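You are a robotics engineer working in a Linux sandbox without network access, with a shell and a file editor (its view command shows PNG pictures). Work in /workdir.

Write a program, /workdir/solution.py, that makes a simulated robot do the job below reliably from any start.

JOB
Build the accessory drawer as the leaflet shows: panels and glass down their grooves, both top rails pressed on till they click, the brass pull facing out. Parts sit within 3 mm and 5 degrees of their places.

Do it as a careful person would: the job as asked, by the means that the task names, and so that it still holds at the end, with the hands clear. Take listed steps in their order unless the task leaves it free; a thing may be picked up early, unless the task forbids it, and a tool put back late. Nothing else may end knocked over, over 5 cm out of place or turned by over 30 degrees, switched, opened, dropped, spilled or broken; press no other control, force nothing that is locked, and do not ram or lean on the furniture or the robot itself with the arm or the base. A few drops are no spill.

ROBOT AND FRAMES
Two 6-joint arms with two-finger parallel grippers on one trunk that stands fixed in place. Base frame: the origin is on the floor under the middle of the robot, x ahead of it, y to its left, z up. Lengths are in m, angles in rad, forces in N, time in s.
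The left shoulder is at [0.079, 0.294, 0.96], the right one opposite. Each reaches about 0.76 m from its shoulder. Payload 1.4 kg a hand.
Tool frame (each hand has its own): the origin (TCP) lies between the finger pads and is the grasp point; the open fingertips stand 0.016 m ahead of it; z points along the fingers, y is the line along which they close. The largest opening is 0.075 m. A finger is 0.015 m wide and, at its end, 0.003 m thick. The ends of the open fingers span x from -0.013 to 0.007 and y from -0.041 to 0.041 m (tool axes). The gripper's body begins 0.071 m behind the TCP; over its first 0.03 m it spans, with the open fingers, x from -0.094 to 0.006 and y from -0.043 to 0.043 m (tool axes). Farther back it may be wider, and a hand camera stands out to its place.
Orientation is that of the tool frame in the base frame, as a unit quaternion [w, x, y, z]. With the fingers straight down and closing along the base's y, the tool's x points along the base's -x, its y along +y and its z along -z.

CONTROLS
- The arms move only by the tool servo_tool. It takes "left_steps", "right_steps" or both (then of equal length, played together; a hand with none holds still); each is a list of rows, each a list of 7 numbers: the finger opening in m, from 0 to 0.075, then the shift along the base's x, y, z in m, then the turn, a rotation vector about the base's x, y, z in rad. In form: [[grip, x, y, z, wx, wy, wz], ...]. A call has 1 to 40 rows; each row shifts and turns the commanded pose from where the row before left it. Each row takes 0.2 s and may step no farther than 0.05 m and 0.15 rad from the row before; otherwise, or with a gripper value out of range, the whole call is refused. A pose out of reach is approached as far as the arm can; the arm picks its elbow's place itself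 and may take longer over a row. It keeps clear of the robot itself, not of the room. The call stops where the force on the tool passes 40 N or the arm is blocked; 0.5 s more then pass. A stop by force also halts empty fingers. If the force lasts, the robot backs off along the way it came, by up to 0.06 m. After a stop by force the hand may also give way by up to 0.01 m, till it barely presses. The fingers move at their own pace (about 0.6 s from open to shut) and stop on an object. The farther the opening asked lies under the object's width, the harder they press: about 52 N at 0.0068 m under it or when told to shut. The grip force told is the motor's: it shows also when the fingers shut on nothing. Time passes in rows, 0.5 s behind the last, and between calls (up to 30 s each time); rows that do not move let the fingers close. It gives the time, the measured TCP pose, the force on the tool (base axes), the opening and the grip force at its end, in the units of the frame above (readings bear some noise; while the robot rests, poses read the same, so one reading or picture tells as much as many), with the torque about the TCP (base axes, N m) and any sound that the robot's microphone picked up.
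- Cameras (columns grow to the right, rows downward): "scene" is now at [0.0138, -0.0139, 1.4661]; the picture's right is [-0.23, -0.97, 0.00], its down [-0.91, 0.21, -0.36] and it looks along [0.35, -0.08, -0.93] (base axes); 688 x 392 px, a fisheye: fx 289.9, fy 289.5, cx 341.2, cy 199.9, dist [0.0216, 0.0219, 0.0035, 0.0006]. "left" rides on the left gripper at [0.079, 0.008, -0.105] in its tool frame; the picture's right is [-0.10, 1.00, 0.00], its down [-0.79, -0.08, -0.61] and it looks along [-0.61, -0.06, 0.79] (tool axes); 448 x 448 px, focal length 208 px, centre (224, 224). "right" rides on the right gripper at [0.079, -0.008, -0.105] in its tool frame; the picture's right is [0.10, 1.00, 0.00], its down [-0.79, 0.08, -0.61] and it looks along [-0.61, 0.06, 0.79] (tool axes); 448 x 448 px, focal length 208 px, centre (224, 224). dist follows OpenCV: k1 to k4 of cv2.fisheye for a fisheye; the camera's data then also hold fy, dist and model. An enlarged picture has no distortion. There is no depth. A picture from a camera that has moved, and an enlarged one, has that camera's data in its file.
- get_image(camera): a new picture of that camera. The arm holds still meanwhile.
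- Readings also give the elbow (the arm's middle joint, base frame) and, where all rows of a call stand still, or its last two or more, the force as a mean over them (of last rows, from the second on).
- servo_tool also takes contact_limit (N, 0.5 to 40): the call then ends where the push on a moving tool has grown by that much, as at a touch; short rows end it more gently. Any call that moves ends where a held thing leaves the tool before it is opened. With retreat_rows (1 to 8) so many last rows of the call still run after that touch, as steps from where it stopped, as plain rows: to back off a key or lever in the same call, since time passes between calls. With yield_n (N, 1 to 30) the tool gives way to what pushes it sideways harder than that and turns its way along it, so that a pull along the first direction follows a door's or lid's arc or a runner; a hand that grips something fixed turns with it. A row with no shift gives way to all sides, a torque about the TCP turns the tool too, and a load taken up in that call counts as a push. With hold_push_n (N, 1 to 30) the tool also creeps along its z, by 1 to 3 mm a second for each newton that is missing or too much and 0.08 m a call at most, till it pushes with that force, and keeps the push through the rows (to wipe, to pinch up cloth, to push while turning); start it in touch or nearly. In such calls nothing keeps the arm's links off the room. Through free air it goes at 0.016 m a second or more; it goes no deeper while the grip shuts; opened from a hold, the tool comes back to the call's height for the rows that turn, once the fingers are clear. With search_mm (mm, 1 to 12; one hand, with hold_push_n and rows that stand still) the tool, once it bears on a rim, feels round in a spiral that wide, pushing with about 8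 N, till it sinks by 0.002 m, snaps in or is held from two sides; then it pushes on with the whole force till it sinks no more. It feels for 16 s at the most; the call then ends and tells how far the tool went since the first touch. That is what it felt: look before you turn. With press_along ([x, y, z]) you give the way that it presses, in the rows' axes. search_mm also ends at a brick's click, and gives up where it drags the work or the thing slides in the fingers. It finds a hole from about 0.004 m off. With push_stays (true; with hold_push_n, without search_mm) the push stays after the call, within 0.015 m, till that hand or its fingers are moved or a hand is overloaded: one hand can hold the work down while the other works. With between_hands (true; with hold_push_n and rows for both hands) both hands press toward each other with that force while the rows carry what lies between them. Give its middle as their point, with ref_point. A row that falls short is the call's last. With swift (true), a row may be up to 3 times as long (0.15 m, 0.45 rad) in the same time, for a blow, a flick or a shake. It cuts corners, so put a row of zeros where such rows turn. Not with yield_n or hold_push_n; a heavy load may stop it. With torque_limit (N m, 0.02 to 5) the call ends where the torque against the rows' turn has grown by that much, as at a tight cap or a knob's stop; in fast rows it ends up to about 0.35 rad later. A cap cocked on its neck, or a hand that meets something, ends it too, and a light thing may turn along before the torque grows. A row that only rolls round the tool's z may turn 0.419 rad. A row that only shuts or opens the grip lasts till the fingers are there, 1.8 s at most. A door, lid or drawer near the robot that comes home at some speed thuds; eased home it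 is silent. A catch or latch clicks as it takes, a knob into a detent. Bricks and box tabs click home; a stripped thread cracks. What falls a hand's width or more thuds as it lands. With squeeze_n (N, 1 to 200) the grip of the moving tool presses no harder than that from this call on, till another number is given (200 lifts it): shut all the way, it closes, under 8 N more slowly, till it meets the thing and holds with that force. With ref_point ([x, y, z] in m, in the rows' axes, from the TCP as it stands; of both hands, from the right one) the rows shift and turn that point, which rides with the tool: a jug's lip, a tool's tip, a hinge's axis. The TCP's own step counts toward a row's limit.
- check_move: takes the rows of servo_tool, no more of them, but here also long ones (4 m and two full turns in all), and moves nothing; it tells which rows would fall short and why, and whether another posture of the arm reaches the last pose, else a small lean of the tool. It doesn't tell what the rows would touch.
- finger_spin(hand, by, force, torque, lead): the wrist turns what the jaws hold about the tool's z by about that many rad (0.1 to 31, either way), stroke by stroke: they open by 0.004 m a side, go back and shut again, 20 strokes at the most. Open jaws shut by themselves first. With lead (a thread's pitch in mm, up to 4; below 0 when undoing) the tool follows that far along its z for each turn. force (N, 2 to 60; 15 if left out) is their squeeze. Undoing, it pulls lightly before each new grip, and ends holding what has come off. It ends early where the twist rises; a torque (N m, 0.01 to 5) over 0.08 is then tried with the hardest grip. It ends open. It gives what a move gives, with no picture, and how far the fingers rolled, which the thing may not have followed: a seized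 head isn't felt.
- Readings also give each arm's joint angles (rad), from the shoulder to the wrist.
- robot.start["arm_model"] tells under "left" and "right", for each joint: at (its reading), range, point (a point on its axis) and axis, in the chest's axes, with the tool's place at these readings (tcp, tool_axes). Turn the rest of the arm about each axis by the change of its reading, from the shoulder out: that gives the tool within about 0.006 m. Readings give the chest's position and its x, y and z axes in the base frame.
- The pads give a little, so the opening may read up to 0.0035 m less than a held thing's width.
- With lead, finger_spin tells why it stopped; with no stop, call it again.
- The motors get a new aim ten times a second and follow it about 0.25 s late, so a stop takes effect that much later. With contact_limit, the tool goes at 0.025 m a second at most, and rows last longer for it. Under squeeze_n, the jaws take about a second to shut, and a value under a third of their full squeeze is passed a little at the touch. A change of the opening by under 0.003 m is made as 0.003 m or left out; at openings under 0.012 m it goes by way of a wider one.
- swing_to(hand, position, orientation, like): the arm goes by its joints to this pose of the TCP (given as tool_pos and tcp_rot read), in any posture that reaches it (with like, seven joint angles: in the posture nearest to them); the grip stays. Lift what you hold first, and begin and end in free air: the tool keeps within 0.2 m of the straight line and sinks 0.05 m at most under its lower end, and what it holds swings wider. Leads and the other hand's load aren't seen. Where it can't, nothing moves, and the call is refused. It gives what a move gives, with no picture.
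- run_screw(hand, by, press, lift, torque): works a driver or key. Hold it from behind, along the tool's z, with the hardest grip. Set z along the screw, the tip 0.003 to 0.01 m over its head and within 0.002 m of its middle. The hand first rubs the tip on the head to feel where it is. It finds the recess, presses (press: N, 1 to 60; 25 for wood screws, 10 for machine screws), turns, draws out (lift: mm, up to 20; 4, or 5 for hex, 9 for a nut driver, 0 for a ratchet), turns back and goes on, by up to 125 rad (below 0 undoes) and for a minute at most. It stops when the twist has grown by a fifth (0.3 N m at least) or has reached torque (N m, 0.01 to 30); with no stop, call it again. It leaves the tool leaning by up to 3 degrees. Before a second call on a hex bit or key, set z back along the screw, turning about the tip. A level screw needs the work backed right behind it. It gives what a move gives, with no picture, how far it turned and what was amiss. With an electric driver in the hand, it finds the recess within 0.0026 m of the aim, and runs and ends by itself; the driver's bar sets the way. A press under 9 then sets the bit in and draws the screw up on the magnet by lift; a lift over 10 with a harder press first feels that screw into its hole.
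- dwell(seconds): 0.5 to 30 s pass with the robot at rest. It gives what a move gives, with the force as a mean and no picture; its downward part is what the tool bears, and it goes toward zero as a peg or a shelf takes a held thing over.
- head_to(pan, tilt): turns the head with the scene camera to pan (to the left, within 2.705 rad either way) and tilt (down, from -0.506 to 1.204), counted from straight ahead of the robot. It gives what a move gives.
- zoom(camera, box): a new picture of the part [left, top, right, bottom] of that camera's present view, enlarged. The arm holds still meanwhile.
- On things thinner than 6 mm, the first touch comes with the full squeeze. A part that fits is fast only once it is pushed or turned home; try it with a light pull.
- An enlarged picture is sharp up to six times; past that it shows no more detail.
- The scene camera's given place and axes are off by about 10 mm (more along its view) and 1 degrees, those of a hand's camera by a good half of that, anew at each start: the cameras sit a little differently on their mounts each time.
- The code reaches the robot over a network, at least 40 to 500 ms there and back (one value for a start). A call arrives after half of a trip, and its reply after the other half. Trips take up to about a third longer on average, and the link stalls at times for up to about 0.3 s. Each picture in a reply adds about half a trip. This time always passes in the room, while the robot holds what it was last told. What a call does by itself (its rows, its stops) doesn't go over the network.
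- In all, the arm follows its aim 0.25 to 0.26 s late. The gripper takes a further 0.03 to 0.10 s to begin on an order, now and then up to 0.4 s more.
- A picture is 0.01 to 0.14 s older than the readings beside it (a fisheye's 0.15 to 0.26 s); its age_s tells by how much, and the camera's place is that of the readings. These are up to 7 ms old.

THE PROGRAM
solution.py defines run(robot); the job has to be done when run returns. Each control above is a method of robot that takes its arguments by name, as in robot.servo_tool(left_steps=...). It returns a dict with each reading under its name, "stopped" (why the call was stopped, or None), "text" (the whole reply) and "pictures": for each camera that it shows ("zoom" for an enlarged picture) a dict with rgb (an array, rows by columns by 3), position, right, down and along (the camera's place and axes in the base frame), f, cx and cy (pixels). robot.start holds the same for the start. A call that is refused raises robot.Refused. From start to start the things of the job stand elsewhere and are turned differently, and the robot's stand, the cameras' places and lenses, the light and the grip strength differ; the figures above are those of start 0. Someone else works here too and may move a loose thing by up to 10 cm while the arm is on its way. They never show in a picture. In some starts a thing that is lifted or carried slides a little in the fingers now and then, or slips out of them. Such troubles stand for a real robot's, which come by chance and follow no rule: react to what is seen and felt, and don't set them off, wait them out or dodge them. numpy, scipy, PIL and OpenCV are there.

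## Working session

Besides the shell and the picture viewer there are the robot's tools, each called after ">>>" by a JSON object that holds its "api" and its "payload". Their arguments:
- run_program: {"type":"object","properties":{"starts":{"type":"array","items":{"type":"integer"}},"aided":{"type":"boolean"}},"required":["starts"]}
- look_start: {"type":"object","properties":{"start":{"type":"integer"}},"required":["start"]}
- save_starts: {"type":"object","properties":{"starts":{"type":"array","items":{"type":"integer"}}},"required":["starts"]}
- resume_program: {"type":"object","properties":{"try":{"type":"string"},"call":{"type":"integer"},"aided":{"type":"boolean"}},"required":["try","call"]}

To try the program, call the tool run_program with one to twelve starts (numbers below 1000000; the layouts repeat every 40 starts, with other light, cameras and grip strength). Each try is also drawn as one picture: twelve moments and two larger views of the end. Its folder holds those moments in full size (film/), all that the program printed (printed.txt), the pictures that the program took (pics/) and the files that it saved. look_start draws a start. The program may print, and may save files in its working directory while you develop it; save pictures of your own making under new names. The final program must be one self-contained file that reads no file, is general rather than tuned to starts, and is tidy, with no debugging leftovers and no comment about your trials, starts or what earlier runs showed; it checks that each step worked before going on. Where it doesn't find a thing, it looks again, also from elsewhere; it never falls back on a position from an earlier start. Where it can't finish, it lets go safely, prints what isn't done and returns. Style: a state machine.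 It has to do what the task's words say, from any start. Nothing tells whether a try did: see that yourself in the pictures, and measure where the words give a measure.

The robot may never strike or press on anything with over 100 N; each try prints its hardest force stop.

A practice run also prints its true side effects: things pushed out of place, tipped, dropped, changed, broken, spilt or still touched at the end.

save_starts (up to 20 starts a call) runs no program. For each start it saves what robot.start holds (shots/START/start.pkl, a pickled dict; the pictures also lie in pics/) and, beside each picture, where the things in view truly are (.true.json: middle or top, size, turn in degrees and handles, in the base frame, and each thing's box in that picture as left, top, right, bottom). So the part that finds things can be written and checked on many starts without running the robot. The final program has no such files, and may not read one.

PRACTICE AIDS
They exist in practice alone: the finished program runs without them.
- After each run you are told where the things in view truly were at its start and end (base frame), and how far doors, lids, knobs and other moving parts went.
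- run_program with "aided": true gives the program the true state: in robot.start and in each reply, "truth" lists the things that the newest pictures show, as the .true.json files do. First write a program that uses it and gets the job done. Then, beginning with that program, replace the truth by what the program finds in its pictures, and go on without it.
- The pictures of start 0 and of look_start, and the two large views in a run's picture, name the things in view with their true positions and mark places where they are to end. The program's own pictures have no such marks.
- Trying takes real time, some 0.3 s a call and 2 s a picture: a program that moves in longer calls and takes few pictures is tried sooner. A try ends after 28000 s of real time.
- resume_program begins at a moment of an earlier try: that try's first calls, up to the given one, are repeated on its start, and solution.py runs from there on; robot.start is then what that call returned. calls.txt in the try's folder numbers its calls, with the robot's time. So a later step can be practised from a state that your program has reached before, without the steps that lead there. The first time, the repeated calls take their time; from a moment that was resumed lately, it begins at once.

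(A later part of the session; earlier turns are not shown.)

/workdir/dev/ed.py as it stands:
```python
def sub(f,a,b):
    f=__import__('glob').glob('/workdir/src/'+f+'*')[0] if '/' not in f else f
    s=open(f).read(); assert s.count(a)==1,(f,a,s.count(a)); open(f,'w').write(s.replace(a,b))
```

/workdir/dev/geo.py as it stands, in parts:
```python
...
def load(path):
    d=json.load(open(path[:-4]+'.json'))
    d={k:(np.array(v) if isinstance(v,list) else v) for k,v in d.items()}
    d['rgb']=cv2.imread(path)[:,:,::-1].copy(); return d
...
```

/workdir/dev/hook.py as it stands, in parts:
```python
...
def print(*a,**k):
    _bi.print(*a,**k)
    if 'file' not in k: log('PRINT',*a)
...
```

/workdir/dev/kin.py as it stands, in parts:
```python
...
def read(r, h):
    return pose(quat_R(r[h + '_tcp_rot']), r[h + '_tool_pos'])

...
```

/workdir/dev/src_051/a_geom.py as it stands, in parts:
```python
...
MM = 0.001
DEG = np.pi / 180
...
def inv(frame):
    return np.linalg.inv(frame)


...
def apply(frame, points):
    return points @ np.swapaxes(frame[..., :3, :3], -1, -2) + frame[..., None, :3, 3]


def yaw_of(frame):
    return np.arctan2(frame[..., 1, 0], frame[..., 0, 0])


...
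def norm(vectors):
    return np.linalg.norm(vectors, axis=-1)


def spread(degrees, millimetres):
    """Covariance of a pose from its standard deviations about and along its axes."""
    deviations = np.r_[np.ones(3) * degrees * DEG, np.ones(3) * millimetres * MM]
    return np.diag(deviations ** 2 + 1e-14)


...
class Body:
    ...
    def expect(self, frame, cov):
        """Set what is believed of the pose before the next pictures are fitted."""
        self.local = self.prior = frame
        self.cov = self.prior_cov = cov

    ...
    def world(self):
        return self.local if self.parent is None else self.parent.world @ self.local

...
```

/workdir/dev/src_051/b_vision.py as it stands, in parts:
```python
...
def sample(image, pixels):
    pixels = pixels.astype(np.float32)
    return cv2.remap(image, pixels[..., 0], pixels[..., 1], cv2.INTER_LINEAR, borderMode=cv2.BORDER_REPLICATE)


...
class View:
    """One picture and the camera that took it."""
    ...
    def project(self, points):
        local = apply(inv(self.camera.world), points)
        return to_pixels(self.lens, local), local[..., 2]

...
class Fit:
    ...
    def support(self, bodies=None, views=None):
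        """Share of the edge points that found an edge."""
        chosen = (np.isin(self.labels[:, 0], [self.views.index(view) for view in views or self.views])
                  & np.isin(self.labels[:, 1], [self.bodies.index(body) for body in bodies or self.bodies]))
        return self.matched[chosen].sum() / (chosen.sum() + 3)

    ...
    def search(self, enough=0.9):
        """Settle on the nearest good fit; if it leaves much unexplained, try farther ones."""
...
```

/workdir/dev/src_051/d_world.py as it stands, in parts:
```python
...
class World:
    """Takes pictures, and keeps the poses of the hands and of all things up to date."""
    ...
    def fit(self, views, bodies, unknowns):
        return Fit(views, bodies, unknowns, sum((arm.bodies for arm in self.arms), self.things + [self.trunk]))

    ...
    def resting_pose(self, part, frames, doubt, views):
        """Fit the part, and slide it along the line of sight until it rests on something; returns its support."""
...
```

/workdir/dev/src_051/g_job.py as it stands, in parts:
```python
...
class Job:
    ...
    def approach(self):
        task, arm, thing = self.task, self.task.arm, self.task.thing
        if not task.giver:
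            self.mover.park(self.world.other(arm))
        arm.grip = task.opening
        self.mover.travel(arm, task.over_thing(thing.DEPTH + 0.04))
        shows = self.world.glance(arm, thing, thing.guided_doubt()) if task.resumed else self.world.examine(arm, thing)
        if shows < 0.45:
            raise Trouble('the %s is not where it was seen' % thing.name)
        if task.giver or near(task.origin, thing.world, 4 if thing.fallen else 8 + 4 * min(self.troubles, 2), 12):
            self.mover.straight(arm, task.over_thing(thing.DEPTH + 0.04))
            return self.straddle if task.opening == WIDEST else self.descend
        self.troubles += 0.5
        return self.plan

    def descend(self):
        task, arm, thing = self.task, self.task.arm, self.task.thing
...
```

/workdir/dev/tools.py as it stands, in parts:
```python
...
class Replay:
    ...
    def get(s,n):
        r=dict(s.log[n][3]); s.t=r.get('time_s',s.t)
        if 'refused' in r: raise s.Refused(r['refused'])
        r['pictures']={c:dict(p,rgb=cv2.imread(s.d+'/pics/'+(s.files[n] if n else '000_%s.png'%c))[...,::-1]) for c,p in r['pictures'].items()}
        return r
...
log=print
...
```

>>> {"api": "run_program", "payload": {"starts": [3,6,7,9,12,14,17,22,25,30], "aided": true}}

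```text
start 3: the program ran to its end; ended at 565 s after 378 calls; force stops 0; side effects: gd pull is still touched; picture: runs/053_start3/film.png
truly, at the start (base frame, m): drawer floor middle [0.425, -0.141, 0.796], turned -91.0 degrees; side panel middle [0.457, 0.074, 0.784], turned -91.0 degrees; side panel middle [0.458, 0.139, 0.784], turned -91.0 degrees; back panel middle [0.422, -0.421, 0.784], turned -1.0 degrees; glass pane middle [0.423, -0.356, 0.784], turned -1.0 degrees; brass pull middle [0.269, -0.2, 0.756], turned -47.0 degrees; top rail middle [0.426, 0.286, 0.756], turned 124.0 degrees; top rail middle [0.386, -0.567, 0.754], turned 62.0 degrees; grey work board middle [0.425, -0.141, 0.752], turned -91.0 degrees; white lounge t-shirt middle [0.738, -0.233, 0.784], its own corners (two of the hem, then the upper outer ends) [[0.832, -0.225, 0.743], [0.728, -0.251, 0.742], [0.819, -0.104, 0.752], [0.807, -0.292, 0.741]], the middle of its top edge [0.628, -0.201, 0.745], 12% lying open
truly, at the end (base frame, m): drawer floor middle [0.425, -0.141, 0.796], turned -91.0 degrees; side panel middle [0.458, 0.074, 0.784], turned -91.0 degrees; side panel middle [0.458, 0.139, 0.784], turned -91.0 degrees; back panel middle [0.422, -0.421, 0.784], turned -1.0 degrees; glass pane middle [0.423, -0.356, 0.784], turned -1.0 degrees; brass pull middle [0.504, 0.268, 0.771], turned -2.0 degrees; top rail middle [0.425, 0.289, 0.755], turned 126.0 degrees; top rail middle [0.386, -0.566, 0.754], turned 62.0 degrees; olive lounge shorts middle [0.749, 0.084, 0.77], its own corners (two of the hem, then the upper outer ends) [[0.798, 0.076, 0.741], [0.794, 0.187, 0.741], [0.678, 0.209, 0.744], [0.652, 0.068, 0.743]], the middle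 of its top edge [0.726, 0.166, 0.741], 19% lying open; grey work board middle [0.425, -0.141, 0.752], turned -91.0 degrees
descend: the left hand is held up
TEST held 0 believed (329.1 79.7 780.6 | y-90.7 p-0.2 r14.4) true [([0.32, 0.086, 0.782], -91.0, 15)]
carry: TEST let go
TEST held 1 believed (328.0 249.7 802.4 | y-34.2 p2.5 r6.8) true [([0.326, 0.256, 0.796], -38.0, 20)]
carry: TEST let go
TEST held 2 believed (327.2 173.0 780.2 | y1.1 p0.1 r17.2) true [([0.319, 0.18, 0.782], 0.0, 17)]
carry: TEST let go
TEST held 3 believed (465.0 214.8 782.9 | y70.1 p-0.8 r12.7) true [([0.46, 0.22, 0.783], 70.0, 14)]
carry: TEST let go
TEST held 4 believed (506.3 263.9 783.0 | y-1.5 p0.3 r11.9) true [([0.5, 0.269, 0.783], -2.0, 12)]
Not done: brass pull, back panel, first side panel, second side panel, glass pane, first top rail, second top rail.

start 6: the program did not end by itself; ended at 22633 s after 4506 calls; force stops 0; side effects: none; picture: runs/053_start6/film.png
truly, at the start (base frame, m): drawer floor middle [0.54, -0.123, 0.796], turned -90.0 degrees; side panel middle [0.569, 0.092, 0.784], turned -90.0 degrees; side panel middle [0.569, 0.157, 0.784], turned -90.0 degrees; back panel middle [0.54, -0.403, 0.784], turned 0.0 degrees; glass pane middle [0.54, -0.338, 0.784], turned 0.0 degrees; brass pull middle [0.51, 0.288, 0.756], turned -113.0 degrees; top rail middle [0.539, 0.232, 0.762], turned -90.0 degrees; top rail middle [0.493, -0.452, 0.76], turned -95.0 degrees
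truly, at the end (base frame, m): drawer floor middle [0.49, -0.113, 0.796], turned -113.0 degrees; side panel middle [0.569, 0.092, 0.784], turned -90.0 degrees; side panel middle [0.569, 0.157, 0.784], turned -90.0 degrees; back panel middle [0.54, -0.403, 0.784], turned 0.0 degrees; glass pane middle [0.54, -0.338, 0.784], turned 0.0 degrees; brass pull middle [0.5, 0.289, 0.757], turned 88.0 degrees; top rail middle [0.54, 0.233, 0.762], turned -89.0 degrees; top rail middle [0.493, -0.452, 0.76], turned -95.0 degrees; olive lounge shorts middle [0.849, 0.085, 0.77], its own corners (two of the hem, then the upper outer ends) [[0.898, 0.076, 0.741], [0.894, 0.187, 0.741], [0.777, 0.21, 0.744], [0.752, 0.068, 0.743]], the middle of its top edge [0.826, 0.166, 0.741], 19% lying open; grey work board middle [0.54, -0.123, 0.752], turned -90.0 degrees
approach: the brass pull is not where it was seen
grasp: the fingers did not shut squarely on the brass pull
grasp: the fingers did not shut squarely on the brass pull
grasp: the fingers did not shut squarely on the brass pull
TEST held 0 believed (528.1 258.2 801.6 | y-77.3 p-0.6 r10.1) true [([0.535, 0.259, 0.793], -84.0, 33)]
carry: TEST let go
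TEST held 1 believed (427.9 193.6 782.7 | y-0.3 p0.8 r17.1) true [([0.429, 0.199, 0.783], 0.0, 17)]
carry: TEST let go
descend: the fingers do not get round the brass pull
approach: the brass pull is not where it was seen
TEST held 2 believed (577.9 270.9 777.5 | y-3.4 p1.0 r16.8) true [([0.579, 0.276, 0.778], -3.0, 17)]
carry: TEST let go

start 7: the program ran to its end; ended at 1157 s after 516 calls; force stops 0; side effects: none; picture: runs/053_start7/film.png
truly, at the start (base frame, m): drawer floor middle [0.455, -0.059, 0.796], turned -179.0 degrees; side panel middle [0.469, 0.13, 0.784], turned -90.0 degrees; side panel middle [0.468, 0.195, 0.784], turned -90.0 degrees; back panel middle [0.442, -0.365, 0.784], turned 0.0 degrees; glass pane middle [0.441, -0.3, 0.784], turned 0.0 degrees; brass pull middle [0.288, 0.243, 0.756], turned -69.0 degrees; top rail middle [0.438, 0.27, 0.762], turned -90.0 degrees; top rail middle [0.401, -0.491, 0.758], turned 47.0 degrees; grey work board middle [0.44, -0.085, 0.752], turned -90.0 degrees
truly, at the end (base frame, m): drawer floor middle [0.388, -0.085, 0.796], turned -143.0 degrees; side panel middle [0.469, 0.13, 0.784], turned -90.0 degrees; side panel middle [0.468, 0.195, 0.784], turned -90.0 degrees; back panel middle [0.442, -0.365, 0.784], turned 0.0 degrees; glass pane middle [0.441, -0.3, 0.784], turned 0.0 degrees; brass pull middle [0.417, 0.334, 0.757], turned 6.0 degrees; top rail middle [0.438, 0.27, 0.762], turned -90.0 degrees; top rail middle [0.389, -0.5, 0.754], turned 56.0 degrees
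TEST held 0 believed (293.6 236.9 777.5 | y-68.4 p-1.6 r14.1) true [([0.287, 0.238, 0.777], -69.0, 14)]
carry: TEST let go
TEST held 1 believed (428.4 -469.9 781.6 | y152.6 p-0.2 r16.1) true [([0.424, -0.465, 0.783], 152.0, 16)]
carry: TEST let go
approach: the brass pull is not where it was seen
TEST held 2 believed (460.1 -467.9 779.6 | y-178.8 p-0.3 r16.4) true [([0.455, -0.463, 0.781], -179.0, 16)]
carry: TEST let go
plan: no hand can bring the brass pull to its place
plan: no hand can bring the brass pull to its place
plan: no hand can bring the brass pull to its place
plan: no hand can bring the brass pull to its place
plan: no hand can bring the brass pull to its place
plan: no hand can bring the brass pull to its place
plan: no hand can bring the brass pull to its place
Not done: brass pull, back panel, first side panel, second side panel, glass pane, first top rail, second top rail.

start 9: the program ran to its end; ended at 1124 s after 403 calls; force stops 0; side effects: none; picture: runs/053_start9/film.png
truly, at the start (base frame, m): drawer floor middle [0.41, -0.123, 0.796], turned 79.0 degrees; side panel middle [0.419, 0.111, 0.784], turned -91.0 degrees; side panel middle [0.419, 0.176, 0.784], turned -91.0 degrees; back panel middle [0.384, -0.384, 0.784], turned -1.0 degrees; glass pane middle [0.385, -0.319, 0.784], turned -1.0 degrees; brass pull middle [0.233, 0.098, 0.756], turned 18.0 degrees; top rail middle [0.404, 0.339, 0.755], turned 38.0 degrees; top rail middle [0.371, -0.514, 0.754], turned -176.0 degrees; grey work board middle [0.387, -0.104, 0.752], turned -91.0 degrees
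truly, at the end (base frame, m): drawer floor middle [0.331, -0.112, 0.796], turned 102.0 degrees; side panel middle [0.418, 0.111, 0.784], turned -91.0 degrees; side panel middle [0.419, 0.176, 0.784], turned -91.0 degrees; back panel middle [0.384, -0.384, 0.784], turned -1.0 degrees; glass pane middle [0.385, -0.319, 0.784], turned -1.0 degrees; brass pull middle [0.368, 0.274, 0.76], turned 120.0 degrees; top rail middle [0.404, 0.339, 0.755], turned 38.0 degrees; top rail middle [0.371, -0.514, 0.754], turned -176.0 degrees
TEST held 0 believed (303.9 -482.0 787.7 | y-92.1 p-0.4 r16.0) true [([0.292, -0.481, 0.788], -92.0, 16)]
carry: TEST let go
TEST held 1 believed (427.8 238.5 782.4 | y118.2 p0.3 r16.3) true [([0.417, 0.241, 0.781], 118.0, 17)]
carry: TEST let go
TEST held 2 believed (345.5 285.0 785.4 | y158.3 p-0.5 r12.3) true [([0.333, 0.287, 0.786], 158.0, 14)]
carry: TEST let go
carry: the left arm was stopped: stopped in row 4 (left hand): the held thing left the tool; the commanded pose is now the measured one
Not done: brass pull, back panel, first side panel, second side panel, glass pane, first top rail, second top rail.

start 12: the program ran to its end; ended at 579 s after 410 calls; force stops 0; side effects: none; picture: runs/053_start12/film.png
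truly, at the start (base frame, m): drawer floor middle [0.473, -0.058, 0.796], turned 81.0 degrees; side panel middle [0.468, 0.151, 0.784], turned -90.0 degrees; side panel middle [0.468, 0.216, 0.784], turned -90.0 degrees; back panel middle [0.44, -0.344, 0.784], turned 0.0 degrees; glass pane middle [0.44, -0.279, 0.784], turned 0.0 degrees; brass pull middle [0.297, -0.023, 0.756], turned -3.0 degrees; top rail middle [0.479, 0.363, 0.754], turned -125.0 degrees; top rail middle [0.35, -0.454, 0.76], turned 108.0 degrees; grey work board middle [0.439, -0.064, 0.752], turned -90.0 degrees
truly, at the end (base frame, m): drawer floor middle [0.386, -0.064, 0.796], turned 62.0 degrees; side panel middle [0.468, 0.151, 0.784], turned -90.0 degrees; side panel middle [0.468, 0.216, 0.784], turned -90.0 degrees; back panel middle [0.44, -0.344, 0.784], turned 0.0 degrees; glass pane middle [0.439, -0.279, 0.784], turned 0.0 degrees; brass pull middle [0.44, -0.402, 0.76], turned 14.0 degrees; top rail middle [0.478, 0.363, 0.754], turned -125.0 degrees; top rail middle [0.35, -0.472, 0.754], turned 103.0 degrees
TEST held 0 believed (344.8 -377.6 789.5 | y0.3 p-0.2 r16.4) true [([0.351, -0.385, 0.791], -1.0, 16)]
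carry: TEST let go
TEST held 1 believed (537.3 -432.4 781.2 | y-29.0 p0.5 r16.1) true [([0.544, -0.441, 0.781], -30.0, 16)]
carry: TEST let go
TEST held 2 believed (519.0 -429.5 783.1 | y-25.4 p0.5 r-11.5) true [([0.525, -0.437, 0.784], -27.0, 12)]
carry: TEST let go
plan: no hand can bring the brass pull to its place
plan: no hand can bring the brass pull to its place
plan: no hand can bring the brass pull to its place
plan: no hand can bring the brass pull to its place
plan: no hand can bring the brass pull to its place
plan: no hand can bring the brass pull to its place
plan: no hand can bring the brass pull to its place
Not done: brass pull, back panel, first side panel, second side panel, glass pane, first top rail, second top rail.

start 14: the program ran to its end; ended at 482 s after 260 calls; force stops 0; side effects: none; picture: runs/053_start14/film.png
truly, at the start (base frame, m): drawer floor middle [0.468, -0.217, 0.796], turned -77.0 degrees; side panel middle [0.451, 0.02, 0.784], turned -89.0 degrees; side panel middle [0.45, 0.085, 0.784], turned -89.0 degrees; back panel middle [0.433, -0.475, 0.784], turned 1.0 degrees; glass pane middle [0.431, -0.41, 0.784], turned 1.0 degrees; brass pull middle [0.299, 0.096, 0.756], turned -175.0 degrees; top rail middle [0.501, 0.209, 0.754], turned -76.0 degrees; top rail middle [0.355, -0.58, 0.759], turned -85.0 degrees; grey work board middle [0.426, -0.195, 0.752], turned -89.0 degrees; white lounge t-shirt middle [0.738, -0.283, 0.784], its own corners (two of the hem, then the upper outer ends) [[0.832, -0.275, 0.743], [0.728, -0.301, 0.742], [0.819, -0.154, 0.752], [0.807, -0.342, 0.741]], the middle of its top edge [0.628, -0.251, 0.745], 12% lying open
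truly, at the end (base frame, m): drawer floor middle [0.4, -0.198, 0.796], turned -11.0 degrees; side panel middle [0.451, 0.02, 0.784], turned -89.0 degrees; side panel middle [0.45, 0.085, 0.784], turned -89.0 degrees; back panel middle [0.433, -0.475, 0.784], turned 1.0 degrees; glass pane middle [0.431, -0.41, 0.784], turned 1.0 degrees; brass pull middle [0.481, -0.589, 0.757], turned 170.0 degrees; top rail middle [0.501, 0.209, 0.754], turned -76.0 degrees; top rail middle [0.357, -0.59, 0.758], turned -70.0 degrees
TEST held 0 believed (290.4 97.5 780.0 | y-175.2 p1.1 r13.1) true [([0.297, 0.095, 0.78], -176.0, 14)]
carry: TEST let go
TEST held 1 believed (375.2 144.7 776.8 | y-119.2 p-1.1 r15.1) true [([0.383, 0.143, 0.778], -119.0, 16)]
carry: TEST let go
plan: no hand can bring the brass pull to its place
plan: no hand can bring the brass pull to its place
plan: no hand can bring the brass pull to its place
plan: no hand can bring the brass pull to its place
plan: no hand can bring the brass pull to its place
plan: no hand can bring the brass pull to its place
plan: no hand can bring the brass pull to its place
Not done: brass pull, back panel, first side panel, second side panel, glass pane, first top rail, second top rail.

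start 17: the program ran to its end; ended at 652 s after 367 calls; force stops 0; side effects: gd pull is still touched; picture: runs/053_start17/film.png
truly, at the start (base frame, m): drawer floor middle [0.416, -0.13, 0.796], turned -90.0 degrees; side panel middle [0.448, 0.085, 0.784], turned -90.0 degrees; side panel middle [0.448, 0.15, 0.784], turned -90.0 degrees; back panel middle [0.414, -0.41, 0.784], turned 0.0 degrees; glass pane middle [0.414, -0.345, 0.784], turned 0.0 degrees; brass pull middle [0.267, 0.055, 0.756], turned -103.0 degrees; top rail middle [0.478, 0.276, 0.754], turned -48.0 degrees; top rail middle [0.437, -0.553, 0.756], turned -130.0 degrees; grey work board middle [0.416, -0.13, 0.752], turned -90.0 degrees
truly, at the end (base frame, m): drawer floor middle [0.416, -0.13, 0.796], turned -90.0 degrees; side panel middle [0.448, 0.085, 0.784], turned -90.0 degrees; side panel middle [0.448, 0.15, 0.784], turned -90.0 degrees; back panel middle [0.414, -0.41, 0.784], turned 0.0 degrees; glass pane middle [0.414, -0.345, 0.784], turned 0.0 degrees; brass pull middle [0.324, -0.51, 0.77], turned 90.0 degrees; top rail middle [0.478, 0.276, 0.754], turned -48.0 degrees; top rail middle [0.461, -0.547, 0.757], turned -116.0 degrees; grey work board middle [0.416, -0.13, 0.752], turned -90.0 degrees; drawer leaflet middle [0.745, -0.55, 0.873], turned -90.0 degrees
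TEST held 0 believed (256.5 48.0 782.1 | y-103.7 p-1.1 r14.9) true [([0.266, 0.054, 0.783], -103.0, 16)]
carry: TEST let go
TEST held 1 believed (429.5 -524.9 780.0 | y139.9 p-0.2 r16.6) true [([0.448, -0.515, 0.781], 141.0, 17)]
carry: TEST let go
TEST held 2 believed (298.8 -519.6 782.1 | y-10.0 p-0.9 r-2.2) true [([0.318, -0.511, 0.784], -9.0, 180)]
carry: TEST let go
TEST held 3 believed (436.9 -507.9 794.5 | y42.3 p5.9 r-0.4) true [([0.455, -0.499, 0.795], 43.0, 170)]
carry: TEST let go
plan: no hand can bring the brass pull to its place
plan: no hand can bring the brass pull to its place
plan: no hand can bring the brass pull to its place
plan: no hand can bring the brass pull to its place
TEST held 4 believed (305.2 -518.7 787.7 | y90.0 p0.7 r15.2) true [([0.323, -0.511, 0.788], 90.0, 15)]
Not done: brass pull, back panel, first side panel, second side panel, glass pane, first top rail, second top rail.

start 22: the program ran to its end; ended at 868 s after 405 calls; force stops 0; side effects: none; picture: runs/053_start22/film.png
truly, at the start (base frame, m): drawer floor middle [0.434, -0.01, 0.796], turned -90.0 degrees; side panel middle [0.462, 0.205, 0.784], turned -90.0 degrees; side panel middle [0.462, 0.27, 0.784], turned -90.0 degrees; back panel middle [0.436, -0.29, 0.784], turned 0.0 degrees; glass pane middle [0.436, -0.225, 0.784], turned 0.0 degrees; brass pull middle [0.278, 0.302, 0.756], turned 168.0 degrees; top rail middle [0.451, 0.427, 0.754], turned 3.0 degrees; top rail middle [0.412, -0.4, 0.758], turned -94.0 degrees; grey work board middle [0.434, -0.01, 0.752], turned -90.0 degrees
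truly, at the end (base frame, m): drawer floor middle [0.385, -0.01, 0.796], turned -120.0 degrees; side panel middle [0.462, 0.205, 0.784], turned -90.0 degrees; side panel middle [0.462, 0.27, 0.784], turned -90.0 degrees; back panel middle [0.436, -0.29, 0.784], turned 0.0 degrees; glass pane middle [0.436, -0.225, 0.784], turned 0.0 degrees; brass pull middle [0.539, 0.367, 0.757], turned 79.0 degrees; top rail middle [0.451, 0.427, 0.754], turned 3.0 degrees; top rail middle [0.412, -0.4, 0.758], turned -94.0 degrees
TEST held 0 believed (330.2 302.0 787.9 | y-90.5 p-0.7 r9.0) true [([0.319, 0.307, 0.789], -91.0, 9)]
carry: TEST let go
TEST held 1 believed (484.3 372.4 792.4 | y-34.5 p6.1 r-3.7) true [([0.472, 0.377, 0.793], -35.0, 8)]
carry: TEST let go
TEST held 2 believed (336.6 355.4 784.0 | y0.4 p1.8 r15.7) true [([0.325, 0.359, 0.785], 0.0, 16)]
carry: TEST let go
plan: no hand can bring the brass pull to its place
plan: no hand can bring the brass pull to its place
plan: no hand can bring the brass pull to its place
plan: no hand can bring the brass pull to its place
Not done: brass pull, back panel, first side panel, second side panel, glass pane, first top rail, second top rail.

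start 25: the program ran to its end; ended at 477 s after 285 calls; force stops 0; side effects: none; picture: runs/053_start25/film.png
truly, at the start (base frame, m): drawer floor middle [0.565, 0.006, 0.796], turned -82.0 degrees; side panel middle [0.555, 0.226, 0.784], turned -90.0 degrees; side panel middle [0.556, 0.291, 0.784], turned -90.0 degrees; back panel middle [0.521, -0.269, 0.784], turned 0.0 degrees; glass pane middle [0.521, -0.204, 0.784], turned 0.0 degrees; brass pull middle [0.498, 0.428, 0.756], turned 4.0 degrees; top rail middle [0.526, 0.366, 0.762], turned -90.0 degrees; top rail middle [0.468, -0.366, 0.762], turned 55.0 degrees; grey work board middle [0.523, 0.011, 0.752], turned -90.0 degrees
truly, at the end (base frame, m): drawer floor middle [0.472, 0.012, 0.796], turned -124.0 degrees; side panel middle [0.555, 0.226, 0.784], turned -90.0 degrees; side panel middle [0.555, 0.291, 0.784], turned -90.0 degrees; back panel middle [0.521, -0.269, 0.784], turned 0.0 degrees; glass pane middle [0.521, -0.204, 0.784], turned 0.0 degrees; brass pull middle [0.579, 0.421, 0.757], turned 91.0 degrees; top rail middle [0.526, 0.366, 0.762], turned -91.0 degrees; top rail middle [0.468, -0.366, 0.762], turned 55.0 degrees
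TEST held 0 believed (492.9 426.7 780.0 | y2.6 p0.8 r16.7) true [([0.492, 0.426, 0.78], 2.0, 16)]
carry: TEST let go
search: the brass pull is not to be seen
plan: no hand can bring the brass pull to its place
plan: no hand can bring the brass pull to its place
Not done: brass pull, back panel, first side panel, second side panel, glass pane, first top rail, second top rail.

start 30: the program ran to its end; ended at 572 s after 267 calls; force stops 0; side effects: none; picture: runs/053_start30/film.png
truly, at the start (base frame, m): drawer floor middle [0.37, -0.1, 0.796], turned -90.0 degrees; side panel middle [0.4, 0.115, 0.784], turned -90.0 degrees; side panel middle [0.4, 0.18, 0.784], turned -90.0 degrees; back panel middle [0.37, -0.38, 0.784], turned 0.0 degrees; glass pane middle [0.37, -0.315, 0.784], turned 0.0 degrees; brass pull middle [0.206, 0.231, 0.756], turned -101.0 degrees; top rail middle [0.421, 0.318, 0.754], turned 101.0 degrees; top rail middle [0.389, -0.463, 0.76], turned -69.0 degrees; grey work board middle [0.37, -0.1, 0.752], turned -90.0 degrees; white lounge t-shirt middle [0.688, -0.182, 0.784], its own corners (two of the hem, then the upper outer ends) [[0.782, -0.174, 0.743], [0.678, -0.2, 0.742], [0.769, -0.053, 0.752], [0.757, -0.242, 0.741]], the middle of its top edge [0.578, -0.15, 0.745], 12% lying open; olive lounge shorts middle [0.699, 0.135, 0.77], its own corners (two of the hem, then the upper outer ends) [[0.748, 0.126, 0.741], [0.744, 0.237, 0.741], [0.627, 0.26, 0.744], [0.602, 0.118, 0.743]], the middle of its top edge [0.676, 0.216, 0.741], 19% lying open
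truly, at the end (base frame, m): drawer floor middle [0.345, -0.099, 0.796], turned 180.0 degrees; side panel middle [0.4, 0.115, 0.784], turned -90.0 degrees; side panel middle [0.4, 0.18, 0.784], turned -90.0 degrees; back panel middle [0.37, -0.38, 0.784], turned 0.0 degrees; glass pane middle [0.37, -0.315, 0.784], turned 0.0 degrees; brass pull middle [0.206, 0.231, 0.756], turned -101.0 degrees; top rail middle [0.421, 0.318, 0.754], turned 101.0 degrees; top rail middle [0.388, -0.463, 0.76], turned -69.0 degrees
descend: the left hand is held up
descend: the left hand is held up
approach: the brass pull is not where it was seen
descend: the left hand is held up
descend: the left hand is held up
approach: the brass pull is not where it was seen
approach: the brass pull is not where it was seen
Not done: brass pull, back panel, first side panel, second side panel, glass pane, first top rail, second top rail.
```

```bash
cd /workdir && grep "TASK\|BELIEVED\|PRINT" runs/053_start6/dbg.txt | sed -n '38,62p' | cut -c1-190; grep -c TASK runs/053_start6/dbg.txt; for s in 7 9 12 14 22 25; do echo == $s; grep "TASK\|BELIEVED\|PRINT" runs/053_start$s/dbg.txt | awk '/TEST let go/{n=0} {a[n++]=$0} END{for(i=0;i<n&&i<9;i++)print a[i]}' | cut -c1-170; done
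```

```text
TASK brass pull left to drawer floor take (-5.7 1.5 16.0 | y-178.1 p20.9 r-174.6) goal (0.0 -105.9 75.8 | y0.0 p0.0 r0.0) ()
PRINT descend: the fingers do not get round the brass pull
   BELIEVED True (574.6 227.3 776.5 | y65.6 p0.1 r17.5) TRUE [([0.577, 0.233, 0.776], 66.0, 16)]
TASK brass pull left to board take (-0.0 8.0 8.9 | y90.0 p42.0 r180.0) goal (-410.0 -15.0 8.3 | y90.0 p0.0 r16.0) ()
   BELIEVED True (522.7 281.1 757.2 | y0.7 p0.4 r21.6) TRUE [([0.526, 0.287, 0.756], 0.0, 16)]
TASK brass pull left to drawer floor take (-5.7 1.5 16.0 | y-178.1 p20.9 r-174.6) goal (0.0 -105.9 75.8 | y0.0 p0.0 r0.0) ()
PRINT approach: the brass pull is not where it was seen
   BELIEVED True (582.7 269.6 756.6 | y-2.5 p0.5 r15.5) TRUE [([0.585, 0.275, 0.756], -3.0, 16)]
TASK brass pull left to drawer floor take (-5.7 0.0 16.1 | y180.0 p21.0 r180.0) goal (0.0 -105.9 75.8 | y0.0 p0.0 r0.0) ()
PRINT TEST held 2 believed (577.9 270.9 777.5 | y-3.4 p1.0 r16.8) true [([0.579, 0.276, 0.778], -3.0, 17)]
PRINT carry: TEST let go
   BELIEVED True (493.1 326.4 757.1 | y61.3 p0.9 r-2.3) TRUE [([0.505, 0.338, 0.753], 59.0, 170)]
TASK brass pull left to drawer floor take (-5.7 0.0 14.6 | y180.0 p21.0 r180.0) goal (0.0 -105.9 75.8 | y0.0 p0.0 r0.0) ()
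TASK brass pull left to drawer floor take (-3.9 0.0 14.5 | y-0.0 p-14.0 r180.0) goal (0.0 -105.9 75.8 | y0.0 p0.0 r0.0) ()
TASK brass pull left to board take (-0.0 -8.0 8.9 | y90.0 p-42.0 r180.0) goal (-410.0 -135.0 13.0 | y90.0 p0.0 r-22.0) ()
TASK brass pull left to drawer floor take (-3.9 0.0 14.5 | y-0.0 p-14.0 r180.0) goal (0.0 -105.9 75.8 | y0.0 p0.0 r0.0) ()
TASK brass pull left to drawer floor take (-5.7 0.0 14.6 | y180.0 p21.0 r180.0) goal (0.0 -105.9 75.8 | y0.0 p0.0 r0.0) ()
TASK brass pull left to board take (-0.0 -8.9 -8.0 | y-90.0 p-48.0 r0.0) goal (-410.0 -135.0 14.7 | y90.0 p0.0 r-108.0) ()
TASK brass pull left to board take (0.0 -0.0 15.0 | y-0.0 p0.0 r180.0) goal (-410.0 -45.0 8.3 | y0.0 p0.0 r16.0) ()
   BELIEVED True (497.2 283.5 757.7 | y88.0 p-0.2 r-176.8) TRUE [([0.5, 0.289, 0.757], 88.0, 180)]
TASK brass pull left to board take (-0.0 -9.7 -7.1 | y-90.0 p-54.0 r0.0) goal (-410.0 -135.0 14.7 | y90.0 p0.0 r-108.0) ()
TASK brass pull left to drawer floor take (-5.7 0.0 14.6 | y180.0 p21.0 r180.0) goal (0.0 -105.9 75.8 | y0.0 p0.0 r0.0) ()
TASK brass pull left to board take (-0.0 -8.9 -8.0 | y-90.0 p-48.0 r0.0) goal (-410.0 -135.0 14.7 | y90.0 p0.0 r-108.0) ()
TASK brass pull left to drawer floor take (-5.7 0.0 14.6 | y180.0 p21.0 r180.0) goal (0.0 -105.9 75.8 | y0.0 p0.0 r0.0) ()
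TASK brass pull left to board take (-0.0 -8.9 -8.0 | y-90.0 p-48.0 r0.0) goal (-410.0 -135.0 14.7 | y90.0 p0.0 r-108.0) ()
1332
== 7
PRINT carry: TEST let go
   BELIEVED True (422.5 329.9 757.5 | y6.4 p1.0 r-179.9) TRUE [([0.417, 0.334, 0.757], 6.0, 180)]
PRINT plan: no hand can bring the brass pull to its place
   BELIEVED True (422.6 330.1 757.4 | y6.5 p1.2 r-179.9) TRUE [([0.417, 0.334, 0.757], 6.0, 180)]
PRINT plan: no hand can bring the brass pull to its place
   BELIEVED True (422.6 330.0 757.5 | y6.5 p1.1 r-179.9) TRUE [([0.417, 0.334, 0.757], 6.0, 180)]
PRINT plan: no hand can bring the brass pull to its place
   BELIEVED True (422.6 330.1 757.4 | y6.5 p1.1 r-179.9) TRUE [([0.417, 0.334, 0.757], 6.0, 180)]
PRINT plan: no hand can bring the brass pull to its place
== 9
PRINT carry: TEST let go
   BELIEVED True (418.4 246.5 757.7 | y130.1 p1.8 r-0.2) TRUE [([0.407, 0.248, 0.757], 131.0, 180)]
TASK brass pull left to drawer floor take (7.5 -0.0 14.4 | y-0.0 p28.0 r180.0) goal (0.0 -105.9 75.8 | y0.0 p0.0 r0.0) ()
TASK brass pull left to board take (-0.0 4.9 -11.0 | y-90.0 p24.0 r0.0) goal (-380.0 -15.0 14.4 | y-150.0 p-0.0 r105.0) ()
TASK brass pull left to board take (-5.7 0.0 16.1 | y180.0 p21.0 r180.0) goal (-380.0 -15.0 8.3 | y180.0 p0.0 r16.0) ()
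TASK brass pull left to board take (-0.0 4.9 -11.0 | y-90.0 p24.0 r0.0) goal (-380.0 -15.0 14.4 | y-150.0 p-0.0 r105.0) ()
PRINT carry: the left arm was stopped: stopped in row 4 (left hand): the held thing left the tool; the commanded pose is now the measured one
   BELIEVED True (416.3 248.6 758.1 | y130.1 p1.5 r-177.7) TRUE [([0.406, 0.25, 0.757], 131.0, 180)]
TASK brass pull left to board take (-0.0 4.9 -11.0 | y-90.0 p24.0 r0.0) goal (-380.0 -15.0 14.4 | y-150.0 p-0.0 r105.0) ()
== 12
PRINT carry: TEST let go
   BELIEVED True (431.6 -394.3 761.2 | y14.0 p1.2 r-91.3) TRUE [([0.44, -0.402, 0.76], 14.0, 90)]
PRINT plan: no hand can bring the brass pull to its place
   BELIEVED True (432.0 -394.3 760.9 | y14.3 p0.7 r-90.8) TRUE [([0.44, -0.402, 0.76], 14.0, 90)]
PRINT plan: no hand can bring the brass pull to its place
   BELIEVED True (432.1 -394.4 760.8 | y14.4 p0.6 r-90.8) TRUE [([0.44, -0.402, 0.76], 14.0, 90)]
PRINT plan: no hand can bring the brass pull to its place
   BELIEVED True (432.0 -394.3 760.9 | y14.5 p0.5 r-90.8) TRUE [([0.44, -0.402, 0.76], 14.0, 90)]
PRINT plan: no hand can bring the brass pull to its place
== 14
PRINT carry: TEST let go
   BELIEVED True (473.4 -591.0 753.6 | y169.3 p-0.1 r179.1) TRUE [([0.481, -0.589, 0.757], 170.0, 180)]
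TASK drawer floor right to board take (-139.0 -99.0 76.0 | y-90.0 p0.0 r-180.0) goal (0.0 -25.0 0.0 | y77.7 p0.0 r0.0) (17,)
   BELIEVED True (471.6 -588.3 757.2 | y169.8 p0.3 r179.6) TRUE [([0.481, -0.589, 0.757], 170.0, 180)]
PRINT plan: no hand can bring the brass pull to its place
   BELIEVED True (471.5 -588.2 757.2 | y169.6 p0.1 r179.3) TRUE [([0.481, -0.589, 0.757], 170.0, 180)]
PRINT plan: no hand can bring the brass pull to its place
   BELIEVED True (471.6 -588.3 757.1 | y169.6 p0.1 r179.3) TRUE [([0.481, -0.589, 0.757], 170.0, 180)]
PRINT plan: no hand can bring the brass pull to its place
== 22
PRINT carry: TEST let go
   BELIEVED True (550.8 363.2 757.7 | y79.0 p-0.2 r-176.8) TRUE [([0.539, 0.367, 0.757], 79.0, 180)]
TASK brass pull left to board take (-0.0 -9.7 -7.1 | y-90.0 p-54.0 r0.0) goal (-410.0 -105.0 14.7 | y90.0 p0.0 r-108.0) ()
TASK brass pull left to drawer floor take (-0.0 0.0 15.0 | y180.0 p0.0 r180.0) goal (0.0 -105.9 75.8 | y0.0 p0.0 r0.0) ()
PRINT plan: no hand can bring the brass pull to its place
   BELIEVED True (550.4 362.6 757.7 | y78.7 p0.2 r-177.0) TRUE [([0.539, 0.367, 0.757], 79.0, 180)]
TASK brass pull left to board take (-0.0 -9.7 -7.1 | y-90.0 p-54.0 r0.0) goal (-410.0 -105.0 14.7 | y90.0 p0.0 r-108.0) ()
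TASK brass pull left to drawer floor take (-0.0 0.0 15.0 | y180.0 p0.0 r180.0) goal (0.0 -105.9 75.8 | y0.0 p0.0 r0.0) ()
PRINT plan: no hand can bring the brass pull to its place
== 25
PRINT carry: TEST let go
   BELIEVED False (565.8 363.5 821.3 | y20.4 p-6.3 r-70.0) TRUE [([0.587, 0.313, 0.757], 15.0, 180)]
PRINT search: the brass pull is not to be seen
   BELIEVED False (565.8 363.5 821.3 | y20.4 p-6.3 r-70.0) TRUE []
TASK drawer floor left to board take (-139.0 -100.9 76.6 | y-90.0 p7.0 r-180.0) goal (0.0 -50.0 0.0 | y-33.5 p0.0 r0.0) (15,)
   BELIEVED False (585.7 314.2 759.1 | y15.2 p-0.4 r-178.1) TRUE []
PRINT plan: no hand can bring the brass pull to its place
   BELIEVED False (585.9 314.2 759.4 | y15.2 p-0.4 r-178.5) TRUE [([0.587, 0.313, 0.757], 15.0, 180)]
TASK brass pull left to board take (-0.0 -6.0 -10.4 | y90.0 p30.0 r0.0) goal (-290.0 -105.0 14.7 | y90.0 p0.0 r-108.0) ()
```

```bash
cd /workdir && python - <<'EOF'
exec(open('dev/ed.py').read())
sub('g_',"""        self.troubles += 0.5
        return self.plan

    def descend""","""        self.troubles += 0.5
        return self.plan if self.troubles < self.PATIENCE else self.look_round

    def descend""")
EOF
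cat > dev/mktumble.py <<'EOF'
exec(open('/workdir/dev/tools.py').read())
out=[]
for d in sorted(glob.glob('runs/053_*')):
    R=Replay(d); f=open(d+'/cases.pkl','rb'); seen={}
    while True:
        try: c=pickle.load(f)
        except EOFError: break
        n=c['ns'][0]
        if n>700: break
        tr=[t for k in (n,n-1,n+1,n-2,n+2) if k<len(R.log) for t in R.log[k][3].get('truth',[]) or [] if 'pull' in t['name']]
        if not tr: continue
        t=tr[0]
        if norm(c['frames'][0][:3,3]-t['centre'])>0.035: continue
        key=(tuple(t['centre']),c['cams'][0]>0)
        seen[key]=seen.get(key,0)+1
        if seen[key]>(3 if key[1] else 1): continue
        p=R.log[n][3]['pictures']['zoom']
        out.append(dict(c,d=d,true=t,lens=p,file=d+'/pics/'+R.files[n]))
pickle.dump(out,open('dev/tumble.pkl','wb'))
import collections
print(len(out),collections.Counter((c['cams'][0]>0,int(round(c['true']['tilt']/45))) for c in out))
EOF
export OMP_NUM_THREADS=1; python dev/mktumble.py; sed -n 160,190p src/a_geom.py; cat dev/pullsim.py
```

```text
154 Counter({(True, 0): 44, (False, 0): 38, (True, 4): 30, (False, 4): 13, (True, 1): 11, (True, 2): 7, (False, 2): 6, (False, 1): 5})


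class Shape:
    """Convex blocks that hide and obstruct, and the edges that show in pictures."""
    FACES = np.array([(0, 1, 2), (4, 5, 6), (0, 1, 5), (1, 2, 6), (2, 3, 7), (3, 0, 4)])

    def __init__(self, blocks, lines=(), tint=None, clear=False, coarse=8):
        self.corners = np.array(blocks, float) * MM
        a, b, c = np.moveaxis(self.corners[:, self.FACES], 2, 0)
        normal = np.cross(b - a, c - a)
        outward = np.sign((normal * (a - self.corners.mean(1, keepdims=True))).sum(2))
        normal *= (outward / norm(normal))[..., None]
        self.planes = np.concatenate([normal, -(normal * a).sum(2, keepdims=True)], 2)
        self.points, self.tangents, self.rank = points_along(lines, 1)
        every = self.corners.reshape(-1, 3)
        ribs = points_along([line for b in blocks for line in block_lines(b)], coarse)[0]
        self.hull = np.unique(np.vstack([ribs, every]).round(4), axis=0)
        self.half = every.max(0)
        self.box = block(*np.c_[every.min(0), every.max(0)].ravel())
        self.tint = tint
        self.clear = clear


GREEN = np.array([-60.0, 60.0, 0.0])
AMBER = np.array([15.0, 0.0, -15.0])
DARK = np.array([-15.0, -15.0, -15.0])
FLOOR_TOP, POST_TOP, PIN_TOP, PANEL_HALF, NOTCH, RACK_TOP = 16, 88, 97, 35.6, 6, 13.6
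HOLES = (-104, 104)


def post_parts(groove):
# end stage: the pull lies anywhere, on its side or upside down; count the planner's moves till it is seated
exec(open('/workdir/dev/tools.py').read())
import warnings; warnings.simplefilter('ignore')
for s in range(int(sys.argv[1]),int(sys.argv[2])):
    rng=np.random.default_rng(s)
    w=true_world(s%40); w.head.local=pose(place=(0.02,0,1.47)); P=Planner(w); out=[]; t=time.time()
    for a in w.arms:
        a.tool=a.tool_at(a.rest_angles); a.predict()
        for l,f in zip(a.links,a.joint_frames(a.rest_angles)[1:]): l.local=f
    w.drawer.local=w.board.world@spot(0,-25,0,rng.choice([-36,-36,0,42,-66])); P.drags=1
    for p,k in zip(w.parts[:6],(0,0,1,0,0,1)): p.parent,p.local,p.done,p.found=w.drawer,p.seats[k],True,True
    pull=w.parts[-1]
    while True:
        roll=rng.choice([90,-95,180]); x,y=rng.uniform(-420,420),rng.uniform(-200,120)
        pull.local=w.board.world@spot(x,y,-8*(y<-170),rng.uniform(0,360))@pull.resting(roll)
        if clearance(pull.hull,w.obstacles(pull))>-0.0005: break
    while w.to_do and len(out)<8:
        T=P.next_transfer()
        if T is None: out.append('FAIL'); break
        tag=T.arm.name[0].upper()
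        if T.thing is w.drawer: out.append('DRAG'); w.drawer.local=w.board.world@T.goal[-1]
        elif T.base is w.board:
            r=np.degrees(np.arctan2(T.goal[2,1],T.goal[2,2])); out.append('%s%.0f'%(tag,r))
            pull.local=w.board.world@flat_pose(*T.goal[:2,3],yaw_of(T.goal),0)@pull.resting(16 if abs(r)<60 else 90 if r>0 else -95)
        else: out.append('seat'+tag); pull.done=True
    print(s,'(%.0f %.0f r%d)'%(x,y,roll),' '.join(out),'%.0fs'%(time.time()-t),flush=True)
```

```bash
cd /workdir && cat > dev/tumbletest.py <<'EOF'
exec(open('/workdir/dev/tools.py').read())
import warnings; warnings.simplefilter('ignore')
C=pickle.load(open('dev/tumble.pkl','rb'))
class O: start=pickle.load(open('/workdir/shots/0/start.pkl','rb'))
w=World(O); B=[w.head,w.board,w.drawer]+w.parts+[b for a in w.arms for b in a.bodies]; p=w.parts[6]
def setup(c):
    for b,l,q in zip(B,c['local'],c['parent']): b.expect(l,spread(0,0)); b.parent=None if q is None else B[q]
    for x,f in zip(w.parts,c['found']): x.found=f
    cam=([w.head]+[a.camera for a in w.arms])[c['cams'][0]]
    cam.local=c['cam'] if cam.parent is None else inv(cam.parent.world)@c['cam']
    return View(dict(c['lens'],rgb=cv2.imread(c['file'])[...,::-1]),cam)
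def right(c):
    t=c['true']; tilt=np.degrees(np.arccos(np.clip(p.world[2,2],-1,1))); dy=abs((yaw_of(p.world)/DEG-t['yaw']+180)%360-180)
    return abs(tilt-t['tilt'])<24, dy<15
if __name__=='__main__':
    k,n=int(sys.argv[1]),int(sys.argv[2]); res=[]; t0=time.time()
    for i,c in list(enumerate(C))[k::n]:
        v=setup(c); r=w.resting_pose(p,c['frames'],c['doubt'],[v]); a,b=right(c)
        res.append((c['cams'][0]>0,a,b,r))
        if not (a and b) or r<0.5: print('%d%s:%s%s %.2f t%d r%.0f'%(i,'H' if c['cams'][0] else 's','' if a else 'TILT','' if b else 'yaw',r,c['true']['tilt'],Rotation.from_matrix(p.world[:3,:3]).as_euler('ZYX',degrees=True)[2]),end='; ',flush=True)
    res=np.array(res)
    for h in (0,1): m=res[:,0]==h; print('\nhand' if h else '\nhead',m.sum(),'tilt wrong',(res[m,1]==0).sum(),'yaw wrong',(res[m,2]==0).sum(),'mean %.2f'%res[m,3].mean(),end='')
    print(' %.0fs'%(time.time()-t0))
EOF
export OMP_NUM_THREADS=1; python dev/tumbletest.py 0 2 > /tmp/o0 & python dev/tumbletest.py 1 2 > /tmp/o1; wait; cat /tmp/o0 /tmp/o1
```

```text
4s:yaw 0.32 t11 r29; 20s:TILTyaw 0.05 t16 r-71; 24H:TILT 0.90 t180 r-2; 26H:TILTyaw 0.69 t170 r21; 28H:TILT 0.78 t170 r-2; 42H:TILTyaw 0.78 t94 r33; 50H:TILTyaw 0.88 t180 r-3; 52H:TILTyaw 0.88 t180 r-3; 60H:TILTyaw 0.84 t180 r7; 62H:TILTyaw 0.88 t180 r-2; 88H:yaw 0.47 t38 r24; 90H:yaw 0.47 t38 r25; 92H:yaw 0.52 t34 r27; 94H:yaw 0.56 t34 r-23; 96H:TILTyaw 0.51 t34 r8; 98H:TILTyaw 0.56 t34 r-6; 104H:TILTyaw 0.00 t16 r-66; 106H:yaw 0.22 t16 r4; 112s:TILT 0.53 t170 r-2; 114H:TILT 0.78 t170 r-92; 116s:TILTyaw 0.65 t180 r7; 122s:TILTyaw 0.65 t180 r39; 146s:TILT 0.84 t180 r-0; 148H:TILTyaw 0.80 t180 r14; 
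head 27 tilt wrong 5 yaw wrong 4 mean 0.74
hand 50 tilt wrong 13 yaw wrong 15 mean 0.80 88s
15s:yaw 0.22 t16 r36; 17s:TILTyaw 0.18 t180 r45; 23H:TILT 0.83 t180 r-2; 25s:TILTyaw 0.74 t170 r43; 27H:TILT 0.67 t170 r-1; 29s:TILT 0.59 t180 r32; 41s:TILTyaw 0.19 t94 r22; 49s:TILTyaw 0.63 t180 r5; 55s:TILTyaw 0.32 t180 r-24; 57H:TILTyaw 0.66 t180 r41; 59s:TILTyaw 0.64 t180 r8; 75s:TILTyaw 0.23 t16 r-58; 77s:TILTyaw 0.05 t16 r-70; 87s: 0.26 t38 r19; 89H:yaw 0.44 t38 r21; 91s: 0.36 t34 r15; 93H:yaw 0.57 t34 r-27; 95s:yaw 0.54 t34 r17; 103s:yaw 0.28 t16 r10; 105H:TILTyaw 0.15 t16 r-68; 113H:TILTyaw 0.57 t170 r6; 115H:TILTyaw 0.74 t170 r9; 117H:TILTyaw 0.90 t180 r-1; 119H:TILTyaw 0.90 t180 r-2; 123H:TILTyaw 0.86 t180 r25; 137s:TILT 0.59 t180 r21; 151H:TILTyaw 0.80 t180 r11; 153H:TILTyaw 0.83 t180 r13; 
head 35 tilt wrong 10 yaw wrong 11 mean 0.59
hand 42 tilt wrong 11 yaw wrong 11 mean 0.81 98s
```

```bash
cd /workdir && cat > /tmp/blem.py <<'EOF'
exec(open('dev/tumbletest.py').read().replace("__name__=='__main__'","0"))
PLAIN=[((-10,8.75),(10,8.75)),((-12.35,-2.5),(-12.35,6.5)),((12.35,6.5),(12.35,-6.5))]
def blemish(view,gap=1):
    eye=(inv(p.world)@view.camera.world)[1:3,3]; out=[]
    for one,other in np.array(PLAIN):
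        dy,dz=other-one
        if eye@[-dz,dy]>0.35*norm(eye)*norm(other-one):
            pts=np.array([[(x,y,z) for x in range(-18,19,3)] for y,z in np.linspace(one,other,int(2*norm(other-one)))])*MM
            light=np.log(sample(view.image,view.project(apply(p.world,pts))[0]).sum(-1)+60)
            out.append(abs(np.median(light[2*gap:]-light[:-2*gap],1)).max())
    return max(out,default=0)
k=int(sys.argv[1]); res=[]
for i,c in list(enumerate(C))[k::2]:
    v=setup(c)
    for f in c['frames'][-12:]:
        p.expect(f,c['doubt']); s=w.fit([v],[p],[p]).search(-np.inf).support()
        if s>0.5: res.append((i,c['cams'][0]>0,all(right(c)),right(c)[0],c['true']['tilt'],s,blemish(v),blemish(v,2)))
pickle.dump(res,open('/tmp/blem%d.pkl'%k,'wb'))
EOF
export OMP_NUM_THREADS=1; python /tmp/blem.py 0 & python /tmp/blem.py 1; wait; python - <<'EOF'
import pickle,numpy as np
np.set_printoptions(precision=2,suppress=True,linewidth=170)
r=np.array(sum((pickle.load(open('/tmp/blem%d.pkl'%k,'rb')) for k in (0,1)),[]),float)
for h in (0,1):
  for name,m in (('right, upright',(r[:,2]==1)&(r[:,4]<45)),('right, side',(r[:,2]==1)&(r[:,4]>45)&(r[:,4]<130)),('right, down',(r[:,2]==1)&(r[:,4]>130)),('wrong, true down',(r[:,3]==0)&(r[:,4]>130)),('wrong, true up',(r[:,3]==0)&(r[:,4]<45))):
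    m=m&(r[:,1]==h)&(r[:,5]>0.6)
    if m.sum(): print('hand' if h else 'head',name.ljust(18),m.sum(),'sup',np.percentile(r[m,5],[10,50,90]),'b1',np.percentile(r[m,6],[10,25,50,75,90,100]),'b2',np.percentile(r[m,7],[10,25,50,75,90,100]))
EOF
```

```text
head right, upright     51 sup [0.64 0.75 0.91] b1 [0.   0.01 0.01 0.07 0.19 0.82] b2 [0.   0.01 0.01 0.07 0.18 0.88]
head right, side        5 sup [0.64 0.74 0.84] b1 [0.02 0.03 0.12 0.21 0.28 0.33] b2 [0.03 0.04 0.11 0.21 0.25 0.28]
head right, down        4 sup [0.73 0.8  0.88] b1 [0.24 0.25 0.27 0.3  0.33 0.35] b2 [0.28 0.3  0.32 0.33 0.34 0.35]
head wrong, true down   18 sup [0.63 0.67 0.81] b1 [0.12 0.83 1.01 1.06 1.14 1.17] b2 [0.15 1.04 1.38 1.41 1.43 1.54]
head wrong, true up     18 sup [0.64 0.7  0.71] b1 [0.   0.01 0.01 0.02 0.06 0.3 ] b2 [0.   0.01 0.01 0.02 0.11 0.42]
hand right, upright     108 sup [0.75 0.87 0.93] b1 [0.   0.01 0.02 0.09 0.24 1.16] b2 [0.   0.02 0.03 0.12 0.25 1.36]
hand right, side        12 sup [0.71 0.83 0.95] b1 [0.03 0.22 0.3  0.6  0.76 0.8 ] b2 [0.03 0.22 0.31 0.91 0.94 1.13]
hand right, down        24 sup [0.8  0.88 0.92] b1 [0.   0.   0.   0.59 0.94 1.08] b2 [0.   0.   0.   0.4  0.66 0.86]
hand wrong, true down   175 sup [0.62 0.72 0.84] b1 [0.34 0.8  1.03 1.23 1.42 1.62] b2 [0.4  0.81 1.17 1.38 1.64 1.82]
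hand wrong, true up     84 sup [0.64 0.71 0.76] b1 [0.   0.   0.02 0.1  0.42 0.74] b2 [0.   0.   0.04 0.12 0.52 1.06]
```

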